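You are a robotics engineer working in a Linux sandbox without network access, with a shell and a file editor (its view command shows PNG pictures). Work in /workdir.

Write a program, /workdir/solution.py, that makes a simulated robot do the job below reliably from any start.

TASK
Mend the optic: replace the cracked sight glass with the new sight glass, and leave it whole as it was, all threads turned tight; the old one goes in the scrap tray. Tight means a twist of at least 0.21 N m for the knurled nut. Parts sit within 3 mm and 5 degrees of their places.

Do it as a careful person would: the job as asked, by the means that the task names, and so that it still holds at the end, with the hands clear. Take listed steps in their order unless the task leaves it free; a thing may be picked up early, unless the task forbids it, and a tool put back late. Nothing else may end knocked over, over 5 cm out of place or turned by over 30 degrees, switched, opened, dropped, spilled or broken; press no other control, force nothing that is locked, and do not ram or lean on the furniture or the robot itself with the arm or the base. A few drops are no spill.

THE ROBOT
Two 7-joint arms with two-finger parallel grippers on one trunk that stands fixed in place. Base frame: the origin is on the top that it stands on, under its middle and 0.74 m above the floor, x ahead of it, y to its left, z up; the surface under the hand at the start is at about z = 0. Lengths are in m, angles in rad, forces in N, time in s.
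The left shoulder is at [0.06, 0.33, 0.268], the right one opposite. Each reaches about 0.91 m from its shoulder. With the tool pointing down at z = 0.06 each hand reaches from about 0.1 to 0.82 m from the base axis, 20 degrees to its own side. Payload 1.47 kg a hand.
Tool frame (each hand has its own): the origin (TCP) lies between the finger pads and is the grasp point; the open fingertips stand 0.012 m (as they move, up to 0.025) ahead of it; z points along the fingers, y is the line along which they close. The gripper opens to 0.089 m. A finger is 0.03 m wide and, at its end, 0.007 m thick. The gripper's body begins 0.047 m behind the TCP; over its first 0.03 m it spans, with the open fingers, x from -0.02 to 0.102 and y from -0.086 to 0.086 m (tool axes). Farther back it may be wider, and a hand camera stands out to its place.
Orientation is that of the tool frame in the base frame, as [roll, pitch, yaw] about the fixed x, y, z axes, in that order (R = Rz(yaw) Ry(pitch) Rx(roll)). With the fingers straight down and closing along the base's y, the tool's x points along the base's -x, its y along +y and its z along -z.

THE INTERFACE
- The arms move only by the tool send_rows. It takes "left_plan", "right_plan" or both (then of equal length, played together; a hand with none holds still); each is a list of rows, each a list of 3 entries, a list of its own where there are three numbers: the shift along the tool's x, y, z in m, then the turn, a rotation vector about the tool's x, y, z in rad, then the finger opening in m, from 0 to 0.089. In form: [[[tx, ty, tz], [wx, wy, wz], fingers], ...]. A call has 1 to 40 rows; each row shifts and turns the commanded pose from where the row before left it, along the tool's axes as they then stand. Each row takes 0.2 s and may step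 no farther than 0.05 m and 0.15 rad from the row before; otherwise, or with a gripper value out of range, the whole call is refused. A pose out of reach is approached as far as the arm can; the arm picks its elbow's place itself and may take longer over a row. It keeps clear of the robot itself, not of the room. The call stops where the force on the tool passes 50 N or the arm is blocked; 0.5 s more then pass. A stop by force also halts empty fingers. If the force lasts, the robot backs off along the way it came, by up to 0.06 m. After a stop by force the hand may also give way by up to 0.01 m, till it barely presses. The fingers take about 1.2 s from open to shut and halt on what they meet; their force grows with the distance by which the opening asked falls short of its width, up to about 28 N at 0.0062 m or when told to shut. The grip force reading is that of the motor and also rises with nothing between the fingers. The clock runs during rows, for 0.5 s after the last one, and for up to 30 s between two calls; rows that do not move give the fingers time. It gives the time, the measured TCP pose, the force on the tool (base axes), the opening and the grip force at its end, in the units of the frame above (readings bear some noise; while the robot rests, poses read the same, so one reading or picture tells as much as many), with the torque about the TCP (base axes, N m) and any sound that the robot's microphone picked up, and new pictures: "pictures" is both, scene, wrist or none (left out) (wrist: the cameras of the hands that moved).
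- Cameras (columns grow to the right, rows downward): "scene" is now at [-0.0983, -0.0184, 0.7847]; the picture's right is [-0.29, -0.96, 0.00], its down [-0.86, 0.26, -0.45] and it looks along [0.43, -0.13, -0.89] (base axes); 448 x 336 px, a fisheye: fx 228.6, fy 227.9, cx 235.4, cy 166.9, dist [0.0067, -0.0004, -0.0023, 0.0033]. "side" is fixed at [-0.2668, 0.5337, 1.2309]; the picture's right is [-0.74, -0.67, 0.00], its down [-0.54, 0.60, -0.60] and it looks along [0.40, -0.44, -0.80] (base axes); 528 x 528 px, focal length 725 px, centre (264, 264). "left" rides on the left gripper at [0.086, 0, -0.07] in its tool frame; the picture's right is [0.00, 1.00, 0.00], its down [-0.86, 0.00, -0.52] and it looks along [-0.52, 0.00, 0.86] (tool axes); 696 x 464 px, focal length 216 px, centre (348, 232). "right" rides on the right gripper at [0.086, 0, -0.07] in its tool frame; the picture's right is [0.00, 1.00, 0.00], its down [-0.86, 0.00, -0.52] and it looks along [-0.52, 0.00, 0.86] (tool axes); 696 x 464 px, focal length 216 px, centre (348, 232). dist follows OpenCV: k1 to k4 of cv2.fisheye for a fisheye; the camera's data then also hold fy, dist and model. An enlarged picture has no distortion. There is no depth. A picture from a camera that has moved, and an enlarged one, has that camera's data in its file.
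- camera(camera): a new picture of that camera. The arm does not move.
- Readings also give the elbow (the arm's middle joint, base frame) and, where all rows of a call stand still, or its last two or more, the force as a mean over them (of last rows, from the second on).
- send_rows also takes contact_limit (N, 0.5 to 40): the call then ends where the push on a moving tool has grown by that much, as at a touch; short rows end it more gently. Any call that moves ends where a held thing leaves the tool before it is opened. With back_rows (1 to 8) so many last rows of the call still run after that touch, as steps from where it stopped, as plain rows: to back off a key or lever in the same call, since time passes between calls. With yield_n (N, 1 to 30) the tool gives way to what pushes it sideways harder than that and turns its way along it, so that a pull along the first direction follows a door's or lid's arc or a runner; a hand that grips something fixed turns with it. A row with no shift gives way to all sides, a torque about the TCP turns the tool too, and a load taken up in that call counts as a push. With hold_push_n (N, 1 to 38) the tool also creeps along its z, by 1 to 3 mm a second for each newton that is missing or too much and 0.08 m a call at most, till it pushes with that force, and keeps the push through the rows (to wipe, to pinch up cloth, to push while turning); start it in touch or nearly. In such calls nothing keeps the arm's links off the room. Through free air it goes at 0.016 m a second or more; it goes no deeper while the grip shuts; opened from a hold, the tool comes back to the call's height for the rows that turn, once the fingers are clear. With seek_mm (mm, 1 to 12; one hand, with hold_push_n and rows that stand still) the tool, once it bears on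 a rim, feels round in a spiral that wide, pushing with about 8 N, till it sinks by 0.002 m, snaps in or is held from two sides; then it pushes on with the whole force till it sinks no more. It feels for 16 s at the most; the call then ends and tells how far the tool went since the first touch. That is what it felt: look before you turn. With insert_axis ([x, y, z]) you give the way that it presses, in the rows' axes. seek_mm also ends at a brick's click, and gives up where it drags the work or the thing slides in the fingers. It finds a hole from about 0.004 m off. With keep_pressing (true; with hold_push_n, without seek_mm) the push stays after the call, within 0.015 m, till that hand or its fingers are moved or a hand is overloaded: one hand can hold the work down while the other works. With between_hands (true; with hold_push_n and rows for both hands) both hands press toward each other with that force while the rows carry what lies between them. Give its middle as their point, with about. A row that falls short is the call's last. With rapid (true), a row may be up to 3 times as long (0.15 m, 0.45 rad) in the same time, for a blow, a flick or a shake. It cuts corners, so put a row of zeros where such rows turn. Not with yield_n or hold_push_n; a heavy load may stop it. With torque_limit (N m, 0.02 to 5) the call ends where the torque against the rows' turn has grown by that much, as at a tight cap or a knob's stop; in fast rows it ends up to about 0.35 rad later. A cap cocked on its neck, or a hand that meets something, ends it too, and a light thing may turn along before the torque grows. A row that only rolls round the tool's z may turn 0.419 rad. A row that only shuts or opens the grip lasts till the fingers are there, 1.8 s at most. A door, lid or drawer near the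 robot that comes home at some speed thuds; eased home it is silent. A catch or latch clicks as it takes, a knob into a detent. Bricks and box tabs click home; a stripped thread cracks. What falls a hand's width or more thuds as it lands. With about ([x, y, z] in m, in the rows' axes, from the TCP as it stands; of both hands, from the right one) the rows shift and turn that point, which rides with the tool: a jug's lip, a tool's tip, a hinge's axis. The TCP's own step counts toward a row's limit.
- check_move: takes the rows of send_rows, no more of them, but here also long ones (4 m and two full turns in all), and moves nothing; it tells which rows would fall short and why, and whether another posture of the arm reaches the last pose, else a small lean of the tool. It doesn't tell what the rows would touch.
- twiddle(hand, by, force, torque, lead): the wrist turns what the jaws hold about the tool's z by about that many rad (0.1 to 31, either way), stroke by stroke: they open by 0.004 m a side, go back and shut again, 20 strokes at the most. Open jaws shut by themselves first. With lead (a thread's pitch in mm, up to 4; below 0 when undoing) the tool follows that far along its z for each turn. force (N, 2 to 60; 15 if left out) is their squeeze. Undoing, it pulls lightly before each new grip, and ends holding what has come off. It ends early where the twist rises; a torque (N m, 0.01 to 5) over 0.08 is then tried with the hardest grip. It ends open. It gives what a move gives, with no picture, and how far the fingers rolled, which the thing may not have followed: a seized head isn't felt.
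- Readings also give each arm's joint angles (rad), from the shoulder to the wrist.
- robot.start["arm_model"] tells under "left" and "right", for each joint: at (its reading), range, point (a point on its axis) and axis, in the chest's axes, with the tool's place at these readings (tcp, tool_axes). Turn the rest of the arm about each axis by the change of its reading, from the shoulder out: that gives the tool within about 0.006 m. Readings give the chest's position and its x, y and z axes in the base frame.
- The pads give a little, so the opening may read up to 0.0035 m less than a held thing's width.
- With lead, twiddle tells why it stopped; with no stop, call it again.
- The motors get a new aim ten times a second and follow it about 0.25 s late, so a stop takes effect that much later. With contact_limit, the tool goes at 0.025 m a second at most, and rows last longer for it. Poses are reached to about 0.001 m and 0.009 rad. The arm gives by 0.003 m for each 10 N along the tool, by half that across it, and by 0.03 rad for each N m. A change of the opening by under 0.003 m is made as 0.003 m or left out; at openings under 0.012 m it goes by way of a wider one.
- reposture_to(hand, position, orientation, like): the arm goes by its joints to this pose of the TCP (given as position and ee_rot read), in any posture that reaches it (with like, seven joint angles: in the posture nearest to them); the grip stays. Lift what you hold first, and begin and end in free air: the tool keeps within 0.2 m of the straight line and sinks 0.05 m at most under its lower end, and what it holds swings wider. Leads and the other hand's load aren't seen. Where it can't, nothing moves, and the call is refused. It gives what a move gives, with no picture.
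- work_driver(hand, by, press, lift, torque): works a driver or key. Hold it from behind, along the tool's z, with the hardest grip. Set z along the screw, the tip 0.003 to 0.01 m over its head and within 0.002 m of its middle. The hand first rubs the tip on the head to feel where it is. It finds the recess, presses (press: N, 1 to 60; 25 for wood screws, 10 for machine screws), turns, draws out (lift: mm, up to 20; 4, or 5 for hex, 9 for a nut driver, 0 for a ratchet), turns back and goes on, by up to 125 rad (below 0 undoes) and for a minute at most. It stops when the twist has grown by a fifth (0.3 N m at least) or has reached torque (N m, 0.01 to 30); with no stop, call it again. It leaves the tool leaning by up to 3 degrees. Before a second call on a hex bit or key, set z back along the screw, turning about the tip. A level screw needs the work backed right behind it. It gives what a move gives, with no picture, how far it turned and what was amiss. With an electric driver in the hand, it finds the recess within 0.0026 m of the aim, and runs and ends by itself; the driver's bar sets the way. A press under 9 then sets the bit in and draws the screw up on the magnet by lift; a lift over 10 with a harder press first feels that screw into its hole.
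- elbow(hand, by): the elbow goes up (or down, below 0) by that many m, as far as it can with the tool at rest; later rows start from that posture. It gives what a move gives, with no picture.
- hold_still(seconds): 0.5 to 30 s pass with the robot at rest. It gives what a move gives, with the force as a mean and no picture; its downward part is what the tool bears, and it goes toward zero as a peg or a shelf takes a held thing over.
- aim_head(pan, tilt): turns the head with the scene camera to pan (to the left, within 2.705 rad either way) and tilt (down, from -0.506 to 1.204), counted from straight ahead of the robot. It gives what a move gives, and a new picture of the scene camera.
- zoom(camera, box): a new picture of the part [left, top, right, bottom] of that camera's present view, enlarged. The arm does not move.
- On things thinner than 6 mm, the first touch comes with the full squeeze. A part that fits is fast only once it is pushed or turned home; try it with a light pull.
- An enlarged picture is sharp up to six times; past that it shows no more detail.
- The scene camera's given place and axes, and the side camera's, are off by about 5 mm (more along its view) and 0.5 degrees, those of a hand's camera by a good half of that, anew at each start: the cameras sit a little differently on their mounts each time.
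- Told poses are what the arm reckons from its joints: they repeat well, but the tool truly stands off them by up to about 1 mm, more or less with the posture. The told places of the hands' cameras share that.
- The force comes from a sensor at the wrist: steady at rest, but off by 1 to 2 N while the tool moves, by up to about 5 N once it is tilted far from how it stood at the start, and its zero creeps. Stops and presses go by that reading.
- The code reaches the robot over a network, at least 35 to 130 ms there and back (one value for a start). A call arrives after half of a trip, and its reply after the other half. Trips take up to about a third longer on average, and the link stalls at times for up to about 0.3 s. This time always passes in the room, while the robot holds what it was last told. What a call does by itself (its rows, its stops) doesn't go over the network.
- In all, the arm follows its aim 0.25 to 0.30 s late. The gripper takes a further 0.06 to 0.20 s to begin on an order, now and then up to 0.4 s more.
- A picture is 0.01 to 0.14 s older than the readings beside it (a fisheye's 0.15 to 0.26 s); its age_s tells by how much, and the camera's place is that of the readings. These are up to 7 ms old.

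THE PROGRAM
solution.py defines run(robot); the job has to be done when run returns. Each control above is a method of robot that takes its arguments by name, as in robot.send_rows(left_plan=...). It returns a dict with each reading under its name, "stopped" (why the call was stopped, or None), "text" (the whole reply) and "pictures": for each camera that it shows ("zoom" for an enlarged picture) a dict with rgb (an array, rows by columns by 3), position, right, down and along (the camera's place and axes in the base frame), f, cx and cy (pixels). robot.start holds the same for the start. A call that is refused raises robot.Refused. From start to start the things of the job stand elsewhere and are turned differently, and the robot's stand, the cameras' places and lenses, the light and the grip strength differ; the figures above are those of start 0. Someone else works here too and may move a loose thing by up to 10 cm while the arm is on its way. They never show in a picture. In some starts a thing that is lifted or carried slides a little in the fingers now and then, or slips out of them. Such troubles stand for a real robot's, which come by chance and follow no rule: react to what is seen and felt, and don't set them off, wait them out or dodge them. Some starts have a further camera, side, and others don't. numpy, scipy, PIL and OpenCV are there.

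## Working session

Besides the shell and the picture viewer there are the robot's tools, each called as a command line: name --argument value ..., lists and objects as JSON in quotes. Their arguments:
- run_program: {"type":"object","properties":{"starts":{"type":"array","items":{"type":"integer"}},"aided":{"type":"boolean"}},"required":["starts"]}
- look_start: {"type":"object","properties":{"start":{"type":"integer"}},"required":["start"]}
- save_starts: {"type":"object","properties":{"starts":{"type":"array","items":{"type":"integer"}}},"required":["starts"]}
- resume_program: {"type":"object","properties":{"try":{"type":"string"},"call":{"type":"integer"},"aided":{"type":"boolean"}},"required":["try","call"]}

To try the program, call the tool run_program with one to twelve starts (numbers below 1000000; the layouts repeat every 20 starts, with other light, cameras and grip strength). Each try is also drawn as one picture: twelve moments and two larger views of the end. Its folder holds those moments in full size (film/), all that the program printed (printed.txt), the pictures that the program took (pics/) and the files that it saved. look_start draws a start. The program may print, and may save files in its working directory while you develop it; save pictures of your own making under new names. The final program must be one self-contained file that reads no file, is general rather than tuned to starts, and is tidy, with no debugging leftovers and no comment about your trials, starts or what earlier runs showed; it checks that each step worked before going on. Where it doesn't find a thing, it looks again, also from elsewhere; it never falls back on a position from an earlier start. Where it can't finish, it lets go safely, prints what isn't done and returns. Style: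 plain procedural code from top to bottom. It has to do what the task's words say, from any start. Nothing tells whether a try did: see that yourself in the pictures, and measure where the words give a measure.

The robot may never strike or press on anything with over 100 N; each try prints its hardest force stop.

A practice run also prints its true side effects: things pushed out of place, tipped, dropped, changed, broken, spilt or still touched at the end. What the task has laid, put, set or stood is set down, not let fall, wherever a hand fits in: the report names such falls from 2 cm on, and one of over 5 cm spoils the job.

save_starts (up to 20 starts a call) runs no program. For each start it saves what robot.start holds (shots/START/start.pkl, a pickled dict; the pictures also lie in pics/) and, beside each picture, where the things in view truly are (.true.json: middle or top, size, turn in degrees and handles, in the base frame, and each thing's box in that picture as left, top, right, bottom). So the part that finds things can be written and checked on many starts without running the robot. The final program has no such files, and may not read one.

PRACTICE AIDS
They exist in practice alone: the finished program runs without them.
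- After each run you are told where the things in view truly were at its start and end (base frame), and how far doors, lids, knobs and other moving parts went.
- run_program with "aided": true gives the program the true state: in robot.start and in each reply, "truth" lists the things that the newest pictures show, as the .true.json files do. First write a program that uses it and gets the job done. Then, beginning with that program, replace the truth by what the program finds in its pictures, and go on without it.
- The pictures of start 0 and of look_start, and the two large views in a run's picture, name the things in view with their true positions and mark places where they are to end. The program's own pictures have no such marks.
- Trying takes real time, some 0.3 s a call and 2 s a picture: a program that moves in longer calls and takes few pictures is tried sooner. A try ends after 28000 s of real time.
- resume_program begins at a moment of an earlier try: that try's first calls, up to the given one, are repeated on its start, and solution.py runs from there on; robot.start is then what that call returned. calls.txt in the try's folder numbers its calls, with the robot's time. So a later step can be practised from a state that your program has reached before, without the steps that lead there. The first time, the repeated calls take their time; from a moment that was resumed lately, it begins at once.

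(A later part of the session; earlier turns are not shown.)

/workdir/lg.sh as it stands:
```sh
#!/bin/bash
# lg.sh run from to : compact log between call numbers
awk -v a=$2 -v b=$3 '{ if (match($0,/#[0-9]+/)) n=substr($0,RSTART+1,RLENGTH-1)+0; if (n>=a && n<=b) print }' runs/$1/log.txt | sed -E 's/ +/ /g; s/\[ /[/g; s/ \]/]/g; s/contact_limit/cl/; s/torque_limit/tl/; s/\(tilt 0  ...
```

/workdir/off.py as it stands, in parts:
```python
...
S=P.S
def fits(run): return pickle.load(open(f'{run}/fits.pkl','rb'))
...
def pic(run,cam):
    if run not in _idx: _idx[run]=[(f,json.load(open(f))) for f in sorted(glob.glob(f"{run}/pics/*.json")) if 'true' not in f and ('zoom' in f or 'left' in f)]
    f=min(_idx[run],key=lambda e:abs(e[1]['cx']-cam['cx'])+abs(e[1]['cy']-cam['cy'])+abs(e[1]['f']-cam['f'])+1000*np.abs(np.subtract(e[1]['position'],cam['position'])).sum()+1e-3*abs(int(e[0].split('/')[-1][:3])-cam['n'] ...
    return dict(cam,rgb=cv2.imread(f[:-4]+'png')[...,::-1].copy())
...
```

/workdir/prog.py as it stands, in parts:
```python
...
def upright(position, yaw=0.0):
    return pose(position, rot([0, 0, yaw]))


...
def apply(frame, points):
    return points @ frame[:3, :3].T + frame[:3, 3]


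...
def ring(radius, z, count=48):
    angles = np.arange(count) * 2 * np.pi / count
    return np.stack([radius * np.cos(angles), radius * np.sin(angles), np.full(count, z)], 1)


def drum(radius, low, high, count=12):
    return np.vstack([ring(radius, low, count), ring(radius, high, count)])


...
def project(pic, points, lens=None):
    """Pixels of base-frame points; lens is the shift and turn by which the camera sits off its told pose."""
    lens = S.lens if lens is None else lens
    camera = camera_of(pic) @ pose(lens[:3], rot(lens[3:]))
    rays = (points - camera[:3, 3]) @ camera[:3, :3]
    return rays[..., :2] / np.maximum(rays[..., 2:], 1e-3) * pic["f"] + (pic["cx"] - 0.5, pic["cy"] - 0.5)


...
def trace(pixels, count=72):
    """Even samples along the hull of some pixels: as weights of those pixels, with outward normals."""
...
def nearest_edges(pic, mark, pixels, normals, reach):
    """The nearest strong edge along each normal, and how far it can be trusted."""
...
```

```bash
cd /workdir; ./lg.sh 016_start45 0 300 250; ls runs/016_start45/pics | head -30
```

```text
> take_up_stations
 #1 t=2 send0 p=[291.5 260.4 426.1] yaw=0.00 F=[0.2, 0.1, 0.2] Tz=0.0 w=88.7 e=135 
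 #2 t=6 repo0 p=[291.5 260.4 426.1] yaw=0.00 F=[-0.1, 0.0, -0.1] Tz=0.0 w=88.7 e=135 
 joints [1.037, -0.81, -0.363, 2.054, -0.269, 1.854, -2.438] [-1.161, -0.082, -0.182, 1.487, -0.012, 1.738, -2.19]
 #3 t=7 send5 p=[291.2 260.4 430.4] yaw=0.00 F=[0.1, 0.2, 0.0] Tz=0.0 w=88.7 e=134 
 #4 t=9 repo0 p=[329.8 151. 419.9] yaw=0.00 F=[0.0, 0.2, 0.1] Tz=0.0 w=88.7 e=66 
 joints [1.112, -0.51, -0.353, 1.925, -0.168, 1.696, -2.36] [-1.162, -0.082, -0.183, 1.485, -0.012, 1.738, -2.19]
 #5 t=10 elbo0 p=[329.9 150.9 419.5] yaw=0.00 F=[-0.2, 0.3, 0.1] Tz=0.0 w=88.7 e=14 ['left hand out of reach, approached as far as the arm can: row 1']
 elbow [0.0319, 0.428, 0.5481] -> [-0.0021, 0.3879, 0.5532] [0.703, -0.466, -0.082, 1.93, -0.035, 1.679, -2.513] tcp d [0.1 -0.1 -0.4]
 #6 t=13 send8 p=[205.2 119.4 220.1] yaw=0.00 F=[-0.1, 0.0, 0.3] Tz=0.0 w=88.7 e=-36 
 #7 t=14 elbo0 p=[205.3 119.4 220.1] yaw=0.00 F=[0.0, 0.2, 0.1] Tz=-0.01 w=88.7 e=-36 ['left hand out of reach, approached as far as the arm can: row 1']
 elbow [-0.0641, 0.4469, 0.5121] -> [-0.0641, 0.4469, 0.5121] [0.799, -0.785, 0.14, 2.704, 0.108, 1.222, -2.278] tcp d [0.1 0. 0.]
 #8 t=17 send12 p=[205.1 119.1 220.] yaw=4.70 F=[0.1, 0.1, 0.1] Tz=-0.01 w=88.7 e=-281 
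 #9 t=18 send1 p=[205.1 119. 220.2] yaw=4.70 F=[0.1, -0.1, 0.0] Tz=-0.01 w=88.7 e=-281 
[-0.1952, 0.206, 0.358] [-0.314, -1.381, 0.838, 2.613, 0.829, 1.735, 1.63]
 #10 t=20 elbo0 p=[205.1 119.4 220.1] yaw=4.70 F=[0.0, 0.2, 0.2] Tz=0.0 w=88.7 e=-19 ['left hand out of reach, approached as far as the arm can: row 1']
 elbow [-0.1952, 0.206, 0.358] -> [-0.0511, 0.457, 0.513] [0.876, -0.778, 0.08, 2.702, 0.056, 1.218, 2.47] tcp d [0. 0.4 -0.1]
 #11 t=23 send14 p=[206.4 119.1 220.4] yaw=-0.80 F=[0.1, 0.2, 0.2] Tz=0.0 w=88.7 e=274 
 #12 t=24 send1 p=[205.9 119. 220.4] yaw=-0.80 F=[-0.1, 0.3, 0.2] Tz=-0.01 w=88.7 e=272 
[0.2529, 0.5299, 0.3731] [2.199, -1.328, -0.827, 2.62, -0.803, 1.688, -2.119]
 #13 t=26 elbo0 p=[205.9 118.8 220.6] yaw=-0.80 F=[0.1, 0.2, 0.3] Tz=-0.01 w=88.7 e=54 ['left hand out of reach, approached as far as the arm can: row 1']
 elbow [0.2529, 0.5299, 0.3731] -> [0.011, 0.496, 0.5099] [1.22, -0.794, -0.211, 2.7, -0.162, 1.229, -2.813] tcp d [0. -0.2 0.2]
 #14 t=28 send7 p=[205. 221. 220.2] yaw=-0.01 F=[-0.2, -0.1, 0.3] Tz=0.0 w=88.7 e=63 
 #15 t=29 elbo0 p=[205.1 220.7 220.3] yaw=-0.01 F=[-0.3, 0.1, 0.1] Tz=-0.01 w=88.7 e=63 ['left hand out of reach, approached as far as the arm can: row 1']
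 elbow [-0.0941, 0.5251, 0.4319] -> [-0.0939, 0.5249, 0.433] [0.869, -1.159, -0.161, 2.85, -0.15, 1.445, -2.327] tcp d [0.1 -0.3 0.1]
 #16 t=32 send12 p=[204.6 220. 219.6] yaw=4.70 F=[-0.2, 0.3, -0.1] Tz=-0.01 w=88.7 e=-206 
 #17 t=33 send1 p=[204.6 220. 219.6] yaw=4.69 F=[0.0, 0.2, -0.1] Tz=-0.02 w=88.7 e=-205 
[-0.209, 0.2771, 0.3849] [-0.105, -1.321, 0.503, 2.815, 0.482, 1.609, 1.604]
 #18 t=34 elbo0 p=[204.5 220.1 219.5] yaw=4.69 F=[-0.1, 0.2, 0.2] Tz=0.0 w=88.7 e=-74 ['left hand out of reach, approached as far as the arm can: row 1']
 elbow [-0.209, 0.2771, 0.3849] -> [-0.1731, 0.4141, 0.433] [0.387, -1.159, 0.194, 2.847, 0.175, 1.452, 1.998] tcp d [-0.1 0.1 -0.1]
 #19 t=37 send12 p=[204.8 220.4 219.8] yaw=-0.01 F=[0.2, 0.4, -0.4] Tz=-0.01 w=88.7 e=279 
 #20 t=38 send1 p=[204.9 220.4 219.9] yaw=-0.00 F=[0.1, 0.3, -0.3] Tz=0.0 w=88.7 e=279 
 #21 t=40 elbo0 p=[205.1 220.2 219.6] yaw=-0.00 F=[0.0, 0.3, 0.4] Tz=-0.01 w=88.7 e=79 ['left hand out of reach, approached as far as the arm can: row 1']
 elbow [0.1541, 0.6081, 0.3149] -> [-0.0812, 0.5361, 0.4311] [0.929, -1.164, -0.204, 2.847, -0.19, 1.452, -2.274] tcp d [0.2 -0.2 -0.3]
 #22 t=43 send11 p=[249.1 -100.4 249.9] yaw=-0.00 F=[-0.3, 0.5, 0.0] Tz=0.0 w=88.7 e=0 
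 #23 t=44 elbo0 p=[249.1 -100.1 250.] yaw=-0.00 F=[-0.3, 0.5, -0.2] Tz=-0.01 w=88.7 e=-0 ['left hand out of reach, approached as far as the arm can: row 1']
 elbow [0.08, 0.285, 0.5619] -> [0.0791, 0.2861, 0.5621] [1.141, -0.014, 0.016, 1.993, -0.002, 1.161, -1.984] tcp d [0. 0.3 0.1]
 #24 t=45 repo0 p=[249.2 -100.1 250.] yaw=-0.00 F=[-0.3, 0.7, 0.0] Tz=0.0 w=88.7 e=-0 
 joints [1.141, -0.014, 0.016, 1.993, -0.002, 1.161, -1.984] [-1.157, -0.08, -0.18, 1.484, -0.012, 1.738, -2.183]
reach -1.35 (0.137, -0.179) YY -- -- -- -- -- --
reach -1.35 (0.117, -0.179) YY -- Y- -- -- -- --
reach -1.35 (0.1, -0.2) -- -- -- -- -- -- --
reach -1.35 (0.15, -0.22) -- -- -- -- -- -- --
 #26 t=50 repo0 p=[249.7 -99.6 249.8] yaw=-0.00 F=[-0.1, 0.4, 0.0] Tz=-0.01 w=88.7 e=-0 
 joints [1.141, -0.014, 0.016, 1.993, -0.002, 1.161, -1.984] [-0.864, -0.077, 0.061, 1.484, 0.005, 1.74, -2.194]
reach -0.8 (0.137, -0.179) -- -- -- -- -- -- --
reach -0.8 (0.117, -0.179) -- -- -- -- -- -- --
reach -0.8 (0.1, -0.2) -- -- -- -- -- -- --
reach -0.8 (0.15, -0.22) -- -- -- -- -- -- --
 #28 t=56 repo0 p=[249.2 -100. 249.9] yaw=-0.00 F=[-0.2, 0.4, -0.1] Tz=-0.01 w=88.7 e=-0 
 joints [1.141, -0.014, 0.016, 1.993, -0.002, 1.162, -1.984] [-1.747, -0.08, -0.147, 1.487, -0.009, 1.738, -2.183]
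reach -1.9 (0.137, -0.179) YY YY Y- -- YY YY YY
reach -1.9 (0.117, -0.179) YY YY Y- -- YY YY YY
reach -1.9 (0.1, -0.2) Y- Y- -- -- -- Y- YY
reach -1.9 (0.15, -0.22) -- -- -- -- -- -- --
 #30 t=61 repo0 p=[249.5 -99.9 249.9] yaw=-0.00 F=[-0.3, 0.4, -0.1] Tz=-0.01 w=88.7 e=-0 
 joints [1.141, -0.014, 0.016, 1.993, -0.002, 1.161, -1.984] [-2.208, -0.079, -0.176, 1.484, -0.014, 1.74, -2.178]
reach -2.4 (0.137, -0.179) YY YY Y- YY YY YY YY
reach -2.4 (0.117, -0.179) YY YY Y- Y- YY YY YY
reach -2.4 (0.1, -0.2) Y- Y- -- -- -- Y- YY
reach -2.4 (0.15, -0.22) Y- YY -- -- Y- YY YY
END 31 61.0 cpu 0.6685619420000001
000_left.json
000_left.png
000_right.json
000_right.png
000_scene.json
000_scene.png
000_side.json
000_side.png
032_scene.json
032_scene.png
090_scene.json
090_scene.png
149_scene.json
149_scene.png
208_scene.json
208_scene.png
```

```bash
cd /workdir; ./lg.sh 015_start41 150 176 200; grep -n "Tz=" runs/015_start41/log.txt | tail -12 | sed -E 's/ +/ /g' | cut -c1-330; tail -4 runs/015_start41/log.txt | cut -c1-200
```

```text
 #150 t=220 send23 {'cl': 15} p=[253.5 121.5 204.4] yaw=-0.00 F=[-0.2, 0.0, -0.8] Tz=-0.02 w=40.7 g=28.1 
>> put_in_tray
 #151 t=223 send11 p=[302.4 -101.7 249.8] yaw=0.00 F=[0.0, -0.3, -0.3] Tz=-0.01 w=40.7 g=27.6 
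>>> spot_tray 
 = spot_tray at=[285. -99. 0.] yaw=86.2 lean=[0. 0.]
 truth ([0.284, -0.099, 0.015], -94.0)
>>> best_goal 
>>>> best_of 0.061399999999999996 
 = best_of at=[285. -99.2 40.3] yaw=180.0 lean=[0. -0.]
 = best_goal at=[285. -99. 4.] yaw=0.3 lean=[-0. 0.]
>>> set_down 
 #154 t=226 send8 p=[285.3 -98.3 80.2] yaw=-0.00 F=[0.2, 0.1, -0.3] Tz=-0.01 w=40.7 g=28.3 
 fit#155 old glass at=[286. -98.1 43.4] yaw=0.1 d=[1. 0. -0.7] sup=[50 49 83 97] err=[-0. 0.9 -0.6]  
 #156 t=227 send2 p=[284.5 -99.7 76.] yaw=-0.00 F=[0.1, 0.1, -0.2] Tz=-0.01 w=40.7 g=28.1 
 #157 t=229 send8 {'cl': 4} p=[284.7 -99.8 46.4] yaw=-0.00 F=[0.0, -0.1, -0.3] Tz=-0.01 w=40.7 g=28.4 
 #158 t=231 send7 {'cl': 3} p=[284.8 -99.7 40.5] yaw=-0.00 F=[0.1, -0.2, 0.3] Tz=0.0 w=40.7 g=28.1 STOP stopped in row 7 (left hand): the force on the tool changed by as much as was asked; the command
>>>> let_go
 #159 t=232 send1 p=[284.8 -99.7 40.5] yaw=-0.00 F=[0.0, -0.2, 0.0] Tz=-0.01 w=60.8 
 #160 t=234 send3 p=[284.7 -99.8 90.1] yaw=-0.00 F=[0.1, -0.2, -0.1] Tz=-0.02 w=60.8 
> transfer new glass put_back
>> pick new glass
>>> reach_for new glass
 #161 t=234 send1 p=[284.8 -99.9 90.] yaw=-0.00 F=[0.1, -0.3, 0.0] Tz=-0.02 w=60.8 
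>>>> grasp_for new glass
>>>>> best_of 0.061399999999999996 
 = best_of at=[357.2 32.1 36.] yaw=0.0 lean=[0. 0.]
 = grasp_for at=[357.2 32.1 36.] yaw=0.0 lean=[0. 0.]
 #163 t=237 send8 p=[356.4 32.8 86.3] yaw=0.01 F=[0.1, -0.3, 0.0] Tz=-0.01 w=60.8 
 TRUTH moved new sight glass [0.357, 0.032, 0.019] -> [0.364, 0.095, 0.019] yaw -107.0 -105.0 tilt 0
 fit#164 new glass at=[368.9 36.3 0.] yaw=0.0 d=[11.6 4.2 0.] sup=[0 0 22 24] err=[4.9 -58.7 0.]  
!!! MISHAP in reach_for the new glass is not where it was
 #165 t=238 send1 p=[356.3 32.6 86.2] yaw=0.01 F=[0.1, -0.3, 0.0] Tz=-0.01 w=60.8 
 #166 t=239 send5 p=[355.7 32.6 219.1] yaw=0.01 F=[0.2, -0.2, -0.1] Tz=-0.01 w=60.8 
>> search new glass
 #168 t=242 send12 p=[270.4 99.3 400.1] yaw=0.01 F=[0.1, -0.5, 0.0] Tz=-0.01 w=60.8 
 peaks [((0.362, 0.096), 0.7), ((0.349, 0.522), 0.44), ((0.294, 0.072), 0.31)] max 0.70190835
 fit#173 new glass at=[363.8 95.2 0.] yaw=0.0 d=[1.8 -0.8 0.] sup=[71 42 89 92] err=[-0.2 0.2 0.]  
>> pick new glass
>>> reach_for new glass
 #174 t=245 send1 p=[270.5 99.1 400.2] yaw=0.00 F=[0.1, -0.6, 0.1] Tz=0.0 w=60.8 
>>>> grasp_for new glass
>>>>> best_of 0.061399999999999996 
 = best_of at=[363.8 95.2 36.] yaw=0.0 lean=[0. 0.]
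 = grasp_for at=[363.8 95.2 36.] yaw=0.0 lean=[0. 0.]
 #176 t=249 send14 p=[362.8 96.1 85.6] yaw=0.39 F=[0.2, -0.2, 0.1] Tz=0.0 w=60.8 
472: #312 t=450 send2 p=[ 255. 120.7 168.9] yaw=4.71 lean=[ 0.6 0. ] F=[0.4, 0.2, -0.1] Tz=-0.02 w=42.5 g=0.0 
474: #313 t=451 send1 p=[ 254.7 120.7 169. ] yaw=4.71 lean=[ 0.5 0. ] F=[-0.9, 0.1, 0.5] Tz=0.0 w=29.9 g=27.7 
475: #314 t=457 send25 {'torque_limit': 0.1} p=[ 254.3 120.4 168.2] yaw=-0.21 lean=[-0. -0.2] F=[-3.2, -2.7, -0.1] Tz=0.02 w=29.9 g=28.1 
477: #315 t=458 send1 p=[ 255.3 120.9 169.3] yaw=-0.21 lean=[ 0.5 -0. ] F=[0.3, 0.0, -0.1] Tz=-0.01 w=42.1 g=0.0 
478: #316 t=461 send12 p=[ 254.9 121. 169. ] yaw=4.71 lean=[ 0.5 -0.2] F=[0.4, 0.4, -0.2] Tz=-0.01 w=42.1 g=0.0 
479: #317 t=462 send1 p=[ 255. 120.9 169.3] yaw=4.70 lean=[ 0.5 -0.2] F=[0.1, 0.1, -0.2] Tz=-0.01 w=42.1 g=0.0 
481: #319 t=463 send2 p=[ 255. 120.6 168.2] yaw=4.70 lean=[ 0.3 0.2] F=[0.2, -0.1, -0.1] Tz=0.0 w=42.1 g=0.0 
483: #320 t=465 send1 p=[ 255. 120.7 168.3] yaw=4.70 lean=[-0.2 0. ] F=[-0.4, 0.2, 0.3] Tz=-0.01 w=29.5 g=27.9 
484: #321 t=469 send25 {'torque_limit': 0.1} p=[ 254.8 120.2 167.7] yaw=1.50 lean=[ 0.2 0.1] F=[0.1, 0.7, 0.2] Tz=-0.12 w=29.2 g=27.8 STOP stopped in row 18 (left hand): the torque grew by the amount asked; the commanded pose is now the measured one 
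485: #322 t=472 send34 {'torque_limit': 0.21000000000000002} p=[ 254.8 120.2 167.7] yaw=1.37 lean=[ 0.1 0.1] F=[0.0, 0.9, 0.4] Tz=-0.13 w=29.2 g=28.3 STOP stopped in row 5 (left hand): the torque grew by the amount asked; the commanded pose is now the measured one 
486: #323 t=473 send1 p=[ 254.8 120.3 167.7] yaw=1.37 lean=[ 0.1 0.1] F=[0.4, 0.2, -0.2] Tz=-0.02 w=50.4 g=0.0 
488: #325 t=475 send6 p=[ 253.9 120.6 317.3] yaw=1.37 lean=[ 0.1 0.1] F=[0.2, 0.1, 0.0] Tz=-0.01 w=50.4 g=0.1 
  #323 t=473 send1  p=[ 254.8  120.3  167.7] yaw=1.37 lean=[ 0.1  0.1] F=[0.4, 0.2, -0.2] Tz=-0.02 w=50.4 g=0.0  
    fit#324 nut at=[ 254.2  121.   140.4] yaw=90.8 lean=[ 0.1 -0.1] d=[-0.1  0.6 -0.6] sup=[ 97  97  82] err=[-0.8  1.  -0.6] (tilt 0 yaw 95.0) 
  #325 t=475 send6  p=[ 253.9  120.6  317.3] yaw=1.37 lean=[ 0.1  0.1] F=[0.2, 0.1, 0.0] Tz=-0.01 w=50.4 g=0.1  
END 325 474.7 cpu 14.342252939
```

```bash
cd /workdir
cat dims.py; python3 dims.py 'runs/015_*' 2>&1 | tail -20
```

```text
from off import *
from scipy.optimize import least_squares
import sys
np.set_printoptions(precision=2)
def dims(sets,name,make,p0,sp):
    # sets: list of (run,[fits sharing one pose]); pose xy+yaw free, z fixed
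    data=[]
    for run,FF in sets:
        for F in FF: data.append(([s[0] for s in sets].index(run),F,pic(run,F['cams'][0])))
    n=len(p0); x=np.r_[p0,np.zeros(3*len(sets))]; spread=np.r_[sp,[.002,.002,.02 if name=='head' else 1e-6]*len(sets)]; x0=x.copy()
    def fr(x,k):
        f=sets[k][1][-1]['out'][0]; d=x[n+3*k:n+3*k+3]
        return P.pose(f[:3,3]+[d[0],d[1],0],P.rot([0,0,d[2]])@f[:3,:3])
    for reach in (6,4,3,3):
        M=[]
        for k,F,p in data:
            setup(F)
            for j,m in enumerate(make(x[:n])):
                uv=P.project(p,P.apply(fr(x,k),m[0])); mix,nor=P.trace(uv)
                e,w=P.nearest_edges(p,m,mix@uv,nor,reach); M.append((k,F,p,j,mix,nor,e,w))
        def miss(x):
            mk=make(x[:n])
            return [np.sum((mix@P.project(p,P.apply(fr(x,k),mk[j][0]),F['lens'])-e)*nor,1) for k,F,p,j,mix,nor,e,w in M]
        W=np.concatenate([m[-1] for m in M])
        def cost(x):
            m=np.concatenate(miss(x))/0.7
            return np.r_[W*np.sign(m)*np.sqrt(np.log1p(m*m)),(x-x0)/spread]
        x=least_squares(cost,x,x_scale=spread,max_nfev=20).x
    print(name,x[:n]*1000,'shifts',(x[n:].reshape(-1,3)*1000).round(1).tolist()[:4])
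def glass(p): return [(P.ring(p[0],p[1]),'blue','line',.012),(P.ring(p[0],p[2]),'blue','line',.012),(P.ring(p[3],.038),'light','any',.008),(P.ring(p[4],.038),'light','any',.008)]
def head(p): return [(P.box((-p[0],p[0]),(-p[0],p[0]),(p[1],p[2])),'dark','edge',.04),(P.box([-p[3]],(-p[4],p[4]),(p[5],p[6])),'light','edge',.06),(P.ring(p[7],.018),'light','any',.02)]
def seal(p): return [(P.drum(p[0],p[1],.014,48),'orange','edge',.06),(P.ring(p[2],.014),'light','any',.02),(P.ring(p[3],.014),'dark','edge',.03)]
def pairs(runs,name,table):
    out=[]
    for run in runs:
        FF=[F for F in fits(run) if F['name']==name and F['held'] is None and F['spread'][2]==0 and F['tool'][2,3]<0.25 and (F['out'][0][2,3]<0.01)==table and F['out'][1].mean()>0.4]
        if len(FF)>=2: out.append((run,FF[:2]))
    return out
if __name__=='__main__':
    runs=sorted(sum([glob.glob(a) for a in sys.argv[1:]],[]))
    for name,make,p0,sp in(('new glass',glass,[.0205,.034,.004,.0205,.017],[.001]*5),('old glass',glass,[.0205,.034,.004,.0205,.017],[.001]*5),('head',head,[.021,0,.018,.021,.0135,.003,.015,.0033],[.001,.001,.0003,1e-6,.001,.001,.001,.001]),('seal',seal,[.0244,0,.0244,.0033],[.001]*4)):
        for table in(True,False):
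            s=pairs(runs,name,table)
            if s: print(table,len(s),end=' '); dims(s,name,make,np.array(p0),np.array(sp))
True 7 new glass [ 20.71  34.12   3.67  20.57  17.19] shifts [[-0.1, -0.0, -0.0], [-0.1, -0.2, 0.0], [0.0, 0.0, 0.0], [-0.1, 0.1, 0.0]]
False 8 old glass [ 20.62  34.05   3.64  20.56  17.15] shifts [[-0.1, 0.0, -0.0], [-0.1, -0.1, -0.0], [-0.1, 0.0, -0.0], [-0.2, -0.1, -0.0]]
True 7 head [ 20.85   0.35  17.7   21.    14.2    2.25  14.64   3.43] shifts [[-0.2, -0.0, -0.3], [-0.2, -0.4, 0.5], [-0.1, -0.1, -1.1], [-0.3, 0.3, -0.8]]
False 9 head [ 20.75   0.6   18.02  21.    14.16   2.69  15.16   3.23] shifts [[-0.6, 0.1, 0.7], [-0.2, 0.0, -2.1], [-0.4, -0.0, -0.1], [-0.5, 0.1, 1.7]]
True 7 seal [ 24.51   0.28  24.55   3.31] shifts [[-0.1, -0.0, -0.0], [0.1, -0.1, -0.0], [0.0, 0.1, 0.0], [-0.2, -0.2, -0.0]]
False 8 seal [24.39 -0.   24.45  3.42] shifts [[0.2, -0.5, 0.0], [0.1, -0.3, -0.0], [-0.0, 0.1, -0.0], [-0.3, 0.2, -0.0]]
```

```bash
cd /workdir; python3 off.py runs/015_start41 34 39 46 108 127 146; grep "fit#" runs/015_start41/log.txt | awk '{print $1,$2,$3}' | tr '\n' ';' | cut -c1-1500
```

```text
fit#7 nut at=[;fit#21 nut at=[;fit#21 nut at=[;fit#21 nut at=[;fit#27 new glass;fit#31 nut at=[;fit#34 nut at=[;fit#39 nut at=[;fit#46 nut at=[;fit#53 nut at=[;fit#60 nut at=[;fit#67 nut at=[;fit#74 nut at=[;fit#81 nut at=[;fit#88 nut at=[;fit#97 nut at=[;fit#106 head at=[;fit#109 head at=[;fit#116 head at=[;fit#125 seal at=[;fit#128 seal at=[;fit#135 seal at=[;fit#144 old glass;fit#147 old glass;fit#155 old glass;fit#164 new glass;fit#173 new glass;fit#177 new glass;fit#180 new glass;fit#186 new glass;fit#188 new glass;fit#190 new glass;fit#193 new glass;fit#198 seal at=[;fit#201 seal at=[;fit#207 seal at=[;fit#209 seal at=[;fit#211 seal at=[;fit#213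 seal at=[;fit#215 seal at=[;fit#217 seal at=[;fit#223 seal at=[;fit#228 head at=[;fit#231 head at=[;fit#236 head at=[;fit#238 head at=[;fit#240 head at=[;fit#243 head at=[;fit#248 nut at=[130.5;fit#251 nut at=[130.1;fit#257 nut at=[;fit#259 nut at=[;fit#261 nut at=[;fit#263 nut at=[;fit#269 nut at=[;fit#276 nut at=[;fit#283 nut at=[;fit#290 nut at=[;fit#297 nut at=[;fit#304 nut at=[;fit#311 nut at=[;fit#318 nut at=[;fit#324 nut at=[;
```

```bash
cd /workdir; python3 off.py runs/015_start41 34 46 109 128 147 243
```

```text
(no output)
```

View /workdir/v/a.png

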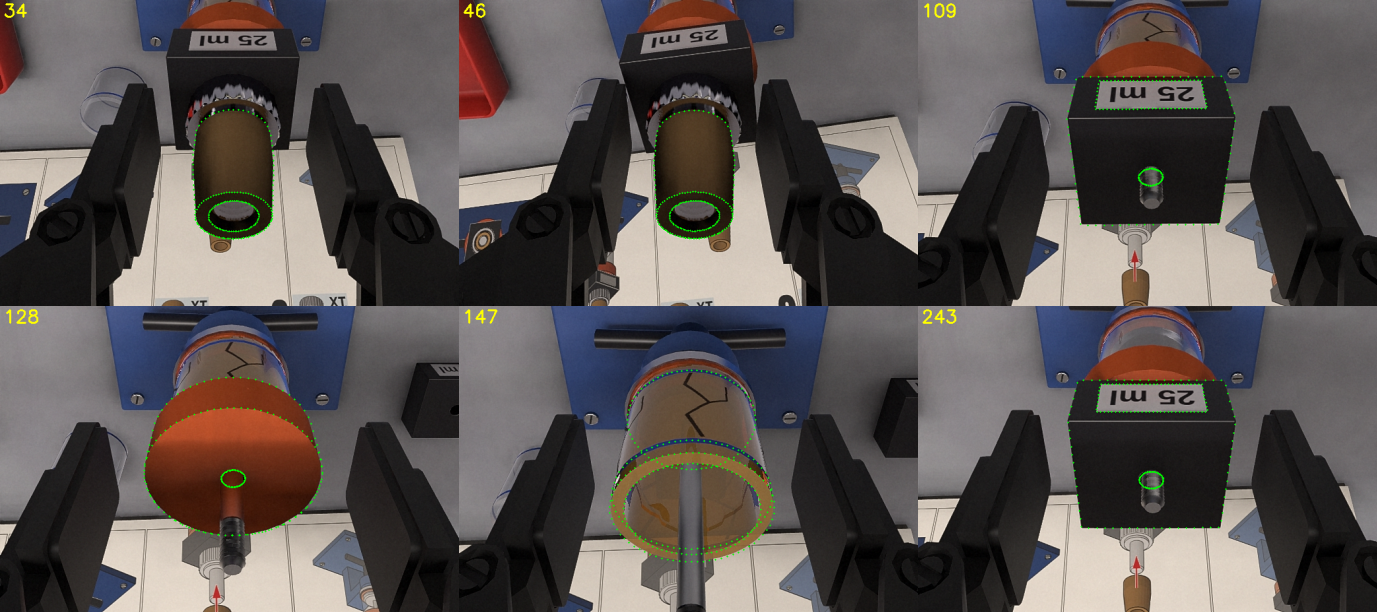

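```bash
cd /workdir; cat > t7.py <<'E'
from off import *
from scipy.optimize import least_squares
from scipy.sparse import lil_matrix
np.set_printoptions(precision=2)
def make(p): return [(np.vstack([P.ring(p[0],0.040),P.drum(p[1],p[2],p[3],48)]),'tan','edge',.05),(P.ring(p[4],.04),'light','any',.03),(P.ring(p[5],.04),'light','any',.02)]
p0=np.array([.0095,.0115,.014,.0235,.0062,.0095]); n=6
data=[];x0=list(p0);sp=[.001,.001,.002,.002,.001,.001]
for k,s in enumerate(range(40,50)):
    run=f'runs/015_start{s}'; Fs=fits(run)
    cal=[F for F in Fs if len(F['n'])>1][-1]
    nuts=[F for F in Fs if F['name']=='nut' and F['n'][-1]>cal['n'][-1] and len(F['n'])==1][:3]
    for c in cal['cams']+[F['cams'][0] for F in nuts[1:3]]: data.append((k,cal,pic(run,c)))
    x0+=list(cal['out'][2])+list(cal['out'][0][:2,3])+[0.141]; sp+=[.004]*3+[.006]*3+[.005]*2+[.0007]
x0=np.array(x0);sp=np.array(sp);x=x0.copy(); prior=x0.copy()
for k in range(10): prior[n+9*k:n+9*k+6]=0
def un(x,k): v=x[n+9*k:n+9*k+9]; return P.upright(v[6:9]),v[:6]
for reach in (4,3,3):
    M=[]
    for k,F,p in data:
        S.white=F['white']; fr,lens=un(x,k)
        for j,m in enumerate(make(x[:n])):
            uv=P.project(p,P.apply(fr,m[0]),lens); mix,nor=P.trace(uv)
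            e,w=P.nearest_edges(p,m,mix@uv,nor,reach); M.append((k,p,j,mix,nor,e,w))
    def miss(x):
        mk=make(x[:n]); U=[un(x,k) for k in range(10)]
        return [np.sum((P.project(p,P.apply(U[k][0],mix@mk[j][0]),U[k][1])-e)*nor,1) for k,p,j,mix,nor,e,w in M]
    W=np.concatenate([m[-1] for m in M])
    def cost(x):
        m=np.concatenate(miss(x))/0.7
        return np.r_[W*np.sign(m)*np.sqrt(np.log1p(m*m)),10*(x-prior)/sp]
    x=least_squares(cost,x,x_scale=sp,max_nfev=8).x
    print(x[:n]*1000,x[n+8::9]*1000,x[n+2::9]*1000,flush=True)
E
timeout 550 python3 t7.py
```

```text
[  9.45  11.41  13.72  23.24   6.16   9.49] [ 141.05  141.02  140.83  140.87  140.95  140.87  141.03  140.84  140.94  141.09] [ 2.51  0.49 -3.94 -3.6  -3.09 -4.54  2.43 -4.95 -1.64  3.74]
[  9.45  11.41  13.7   23.18   6.16   9.49] [ 141.05  141.02  140.83  140.87  140.95  140.87  141.03  140.84  140.95  141.09] [ 2.51  0.48 -4.08 -3.59 -3.09 -4.54  2.42 -4.96 -1.63  3.74]
[  9.45  11.41  13.7   23.16   6.16   9.49] [ 141.05  141.02  140.83  140.87  140.95  140.87  141.03  140.84  140.95  141.09] [ 2.52  0.47 -4.09 -3.59 -3.09 -4.54  2.42 -4.96 -1.63  3.74]
```

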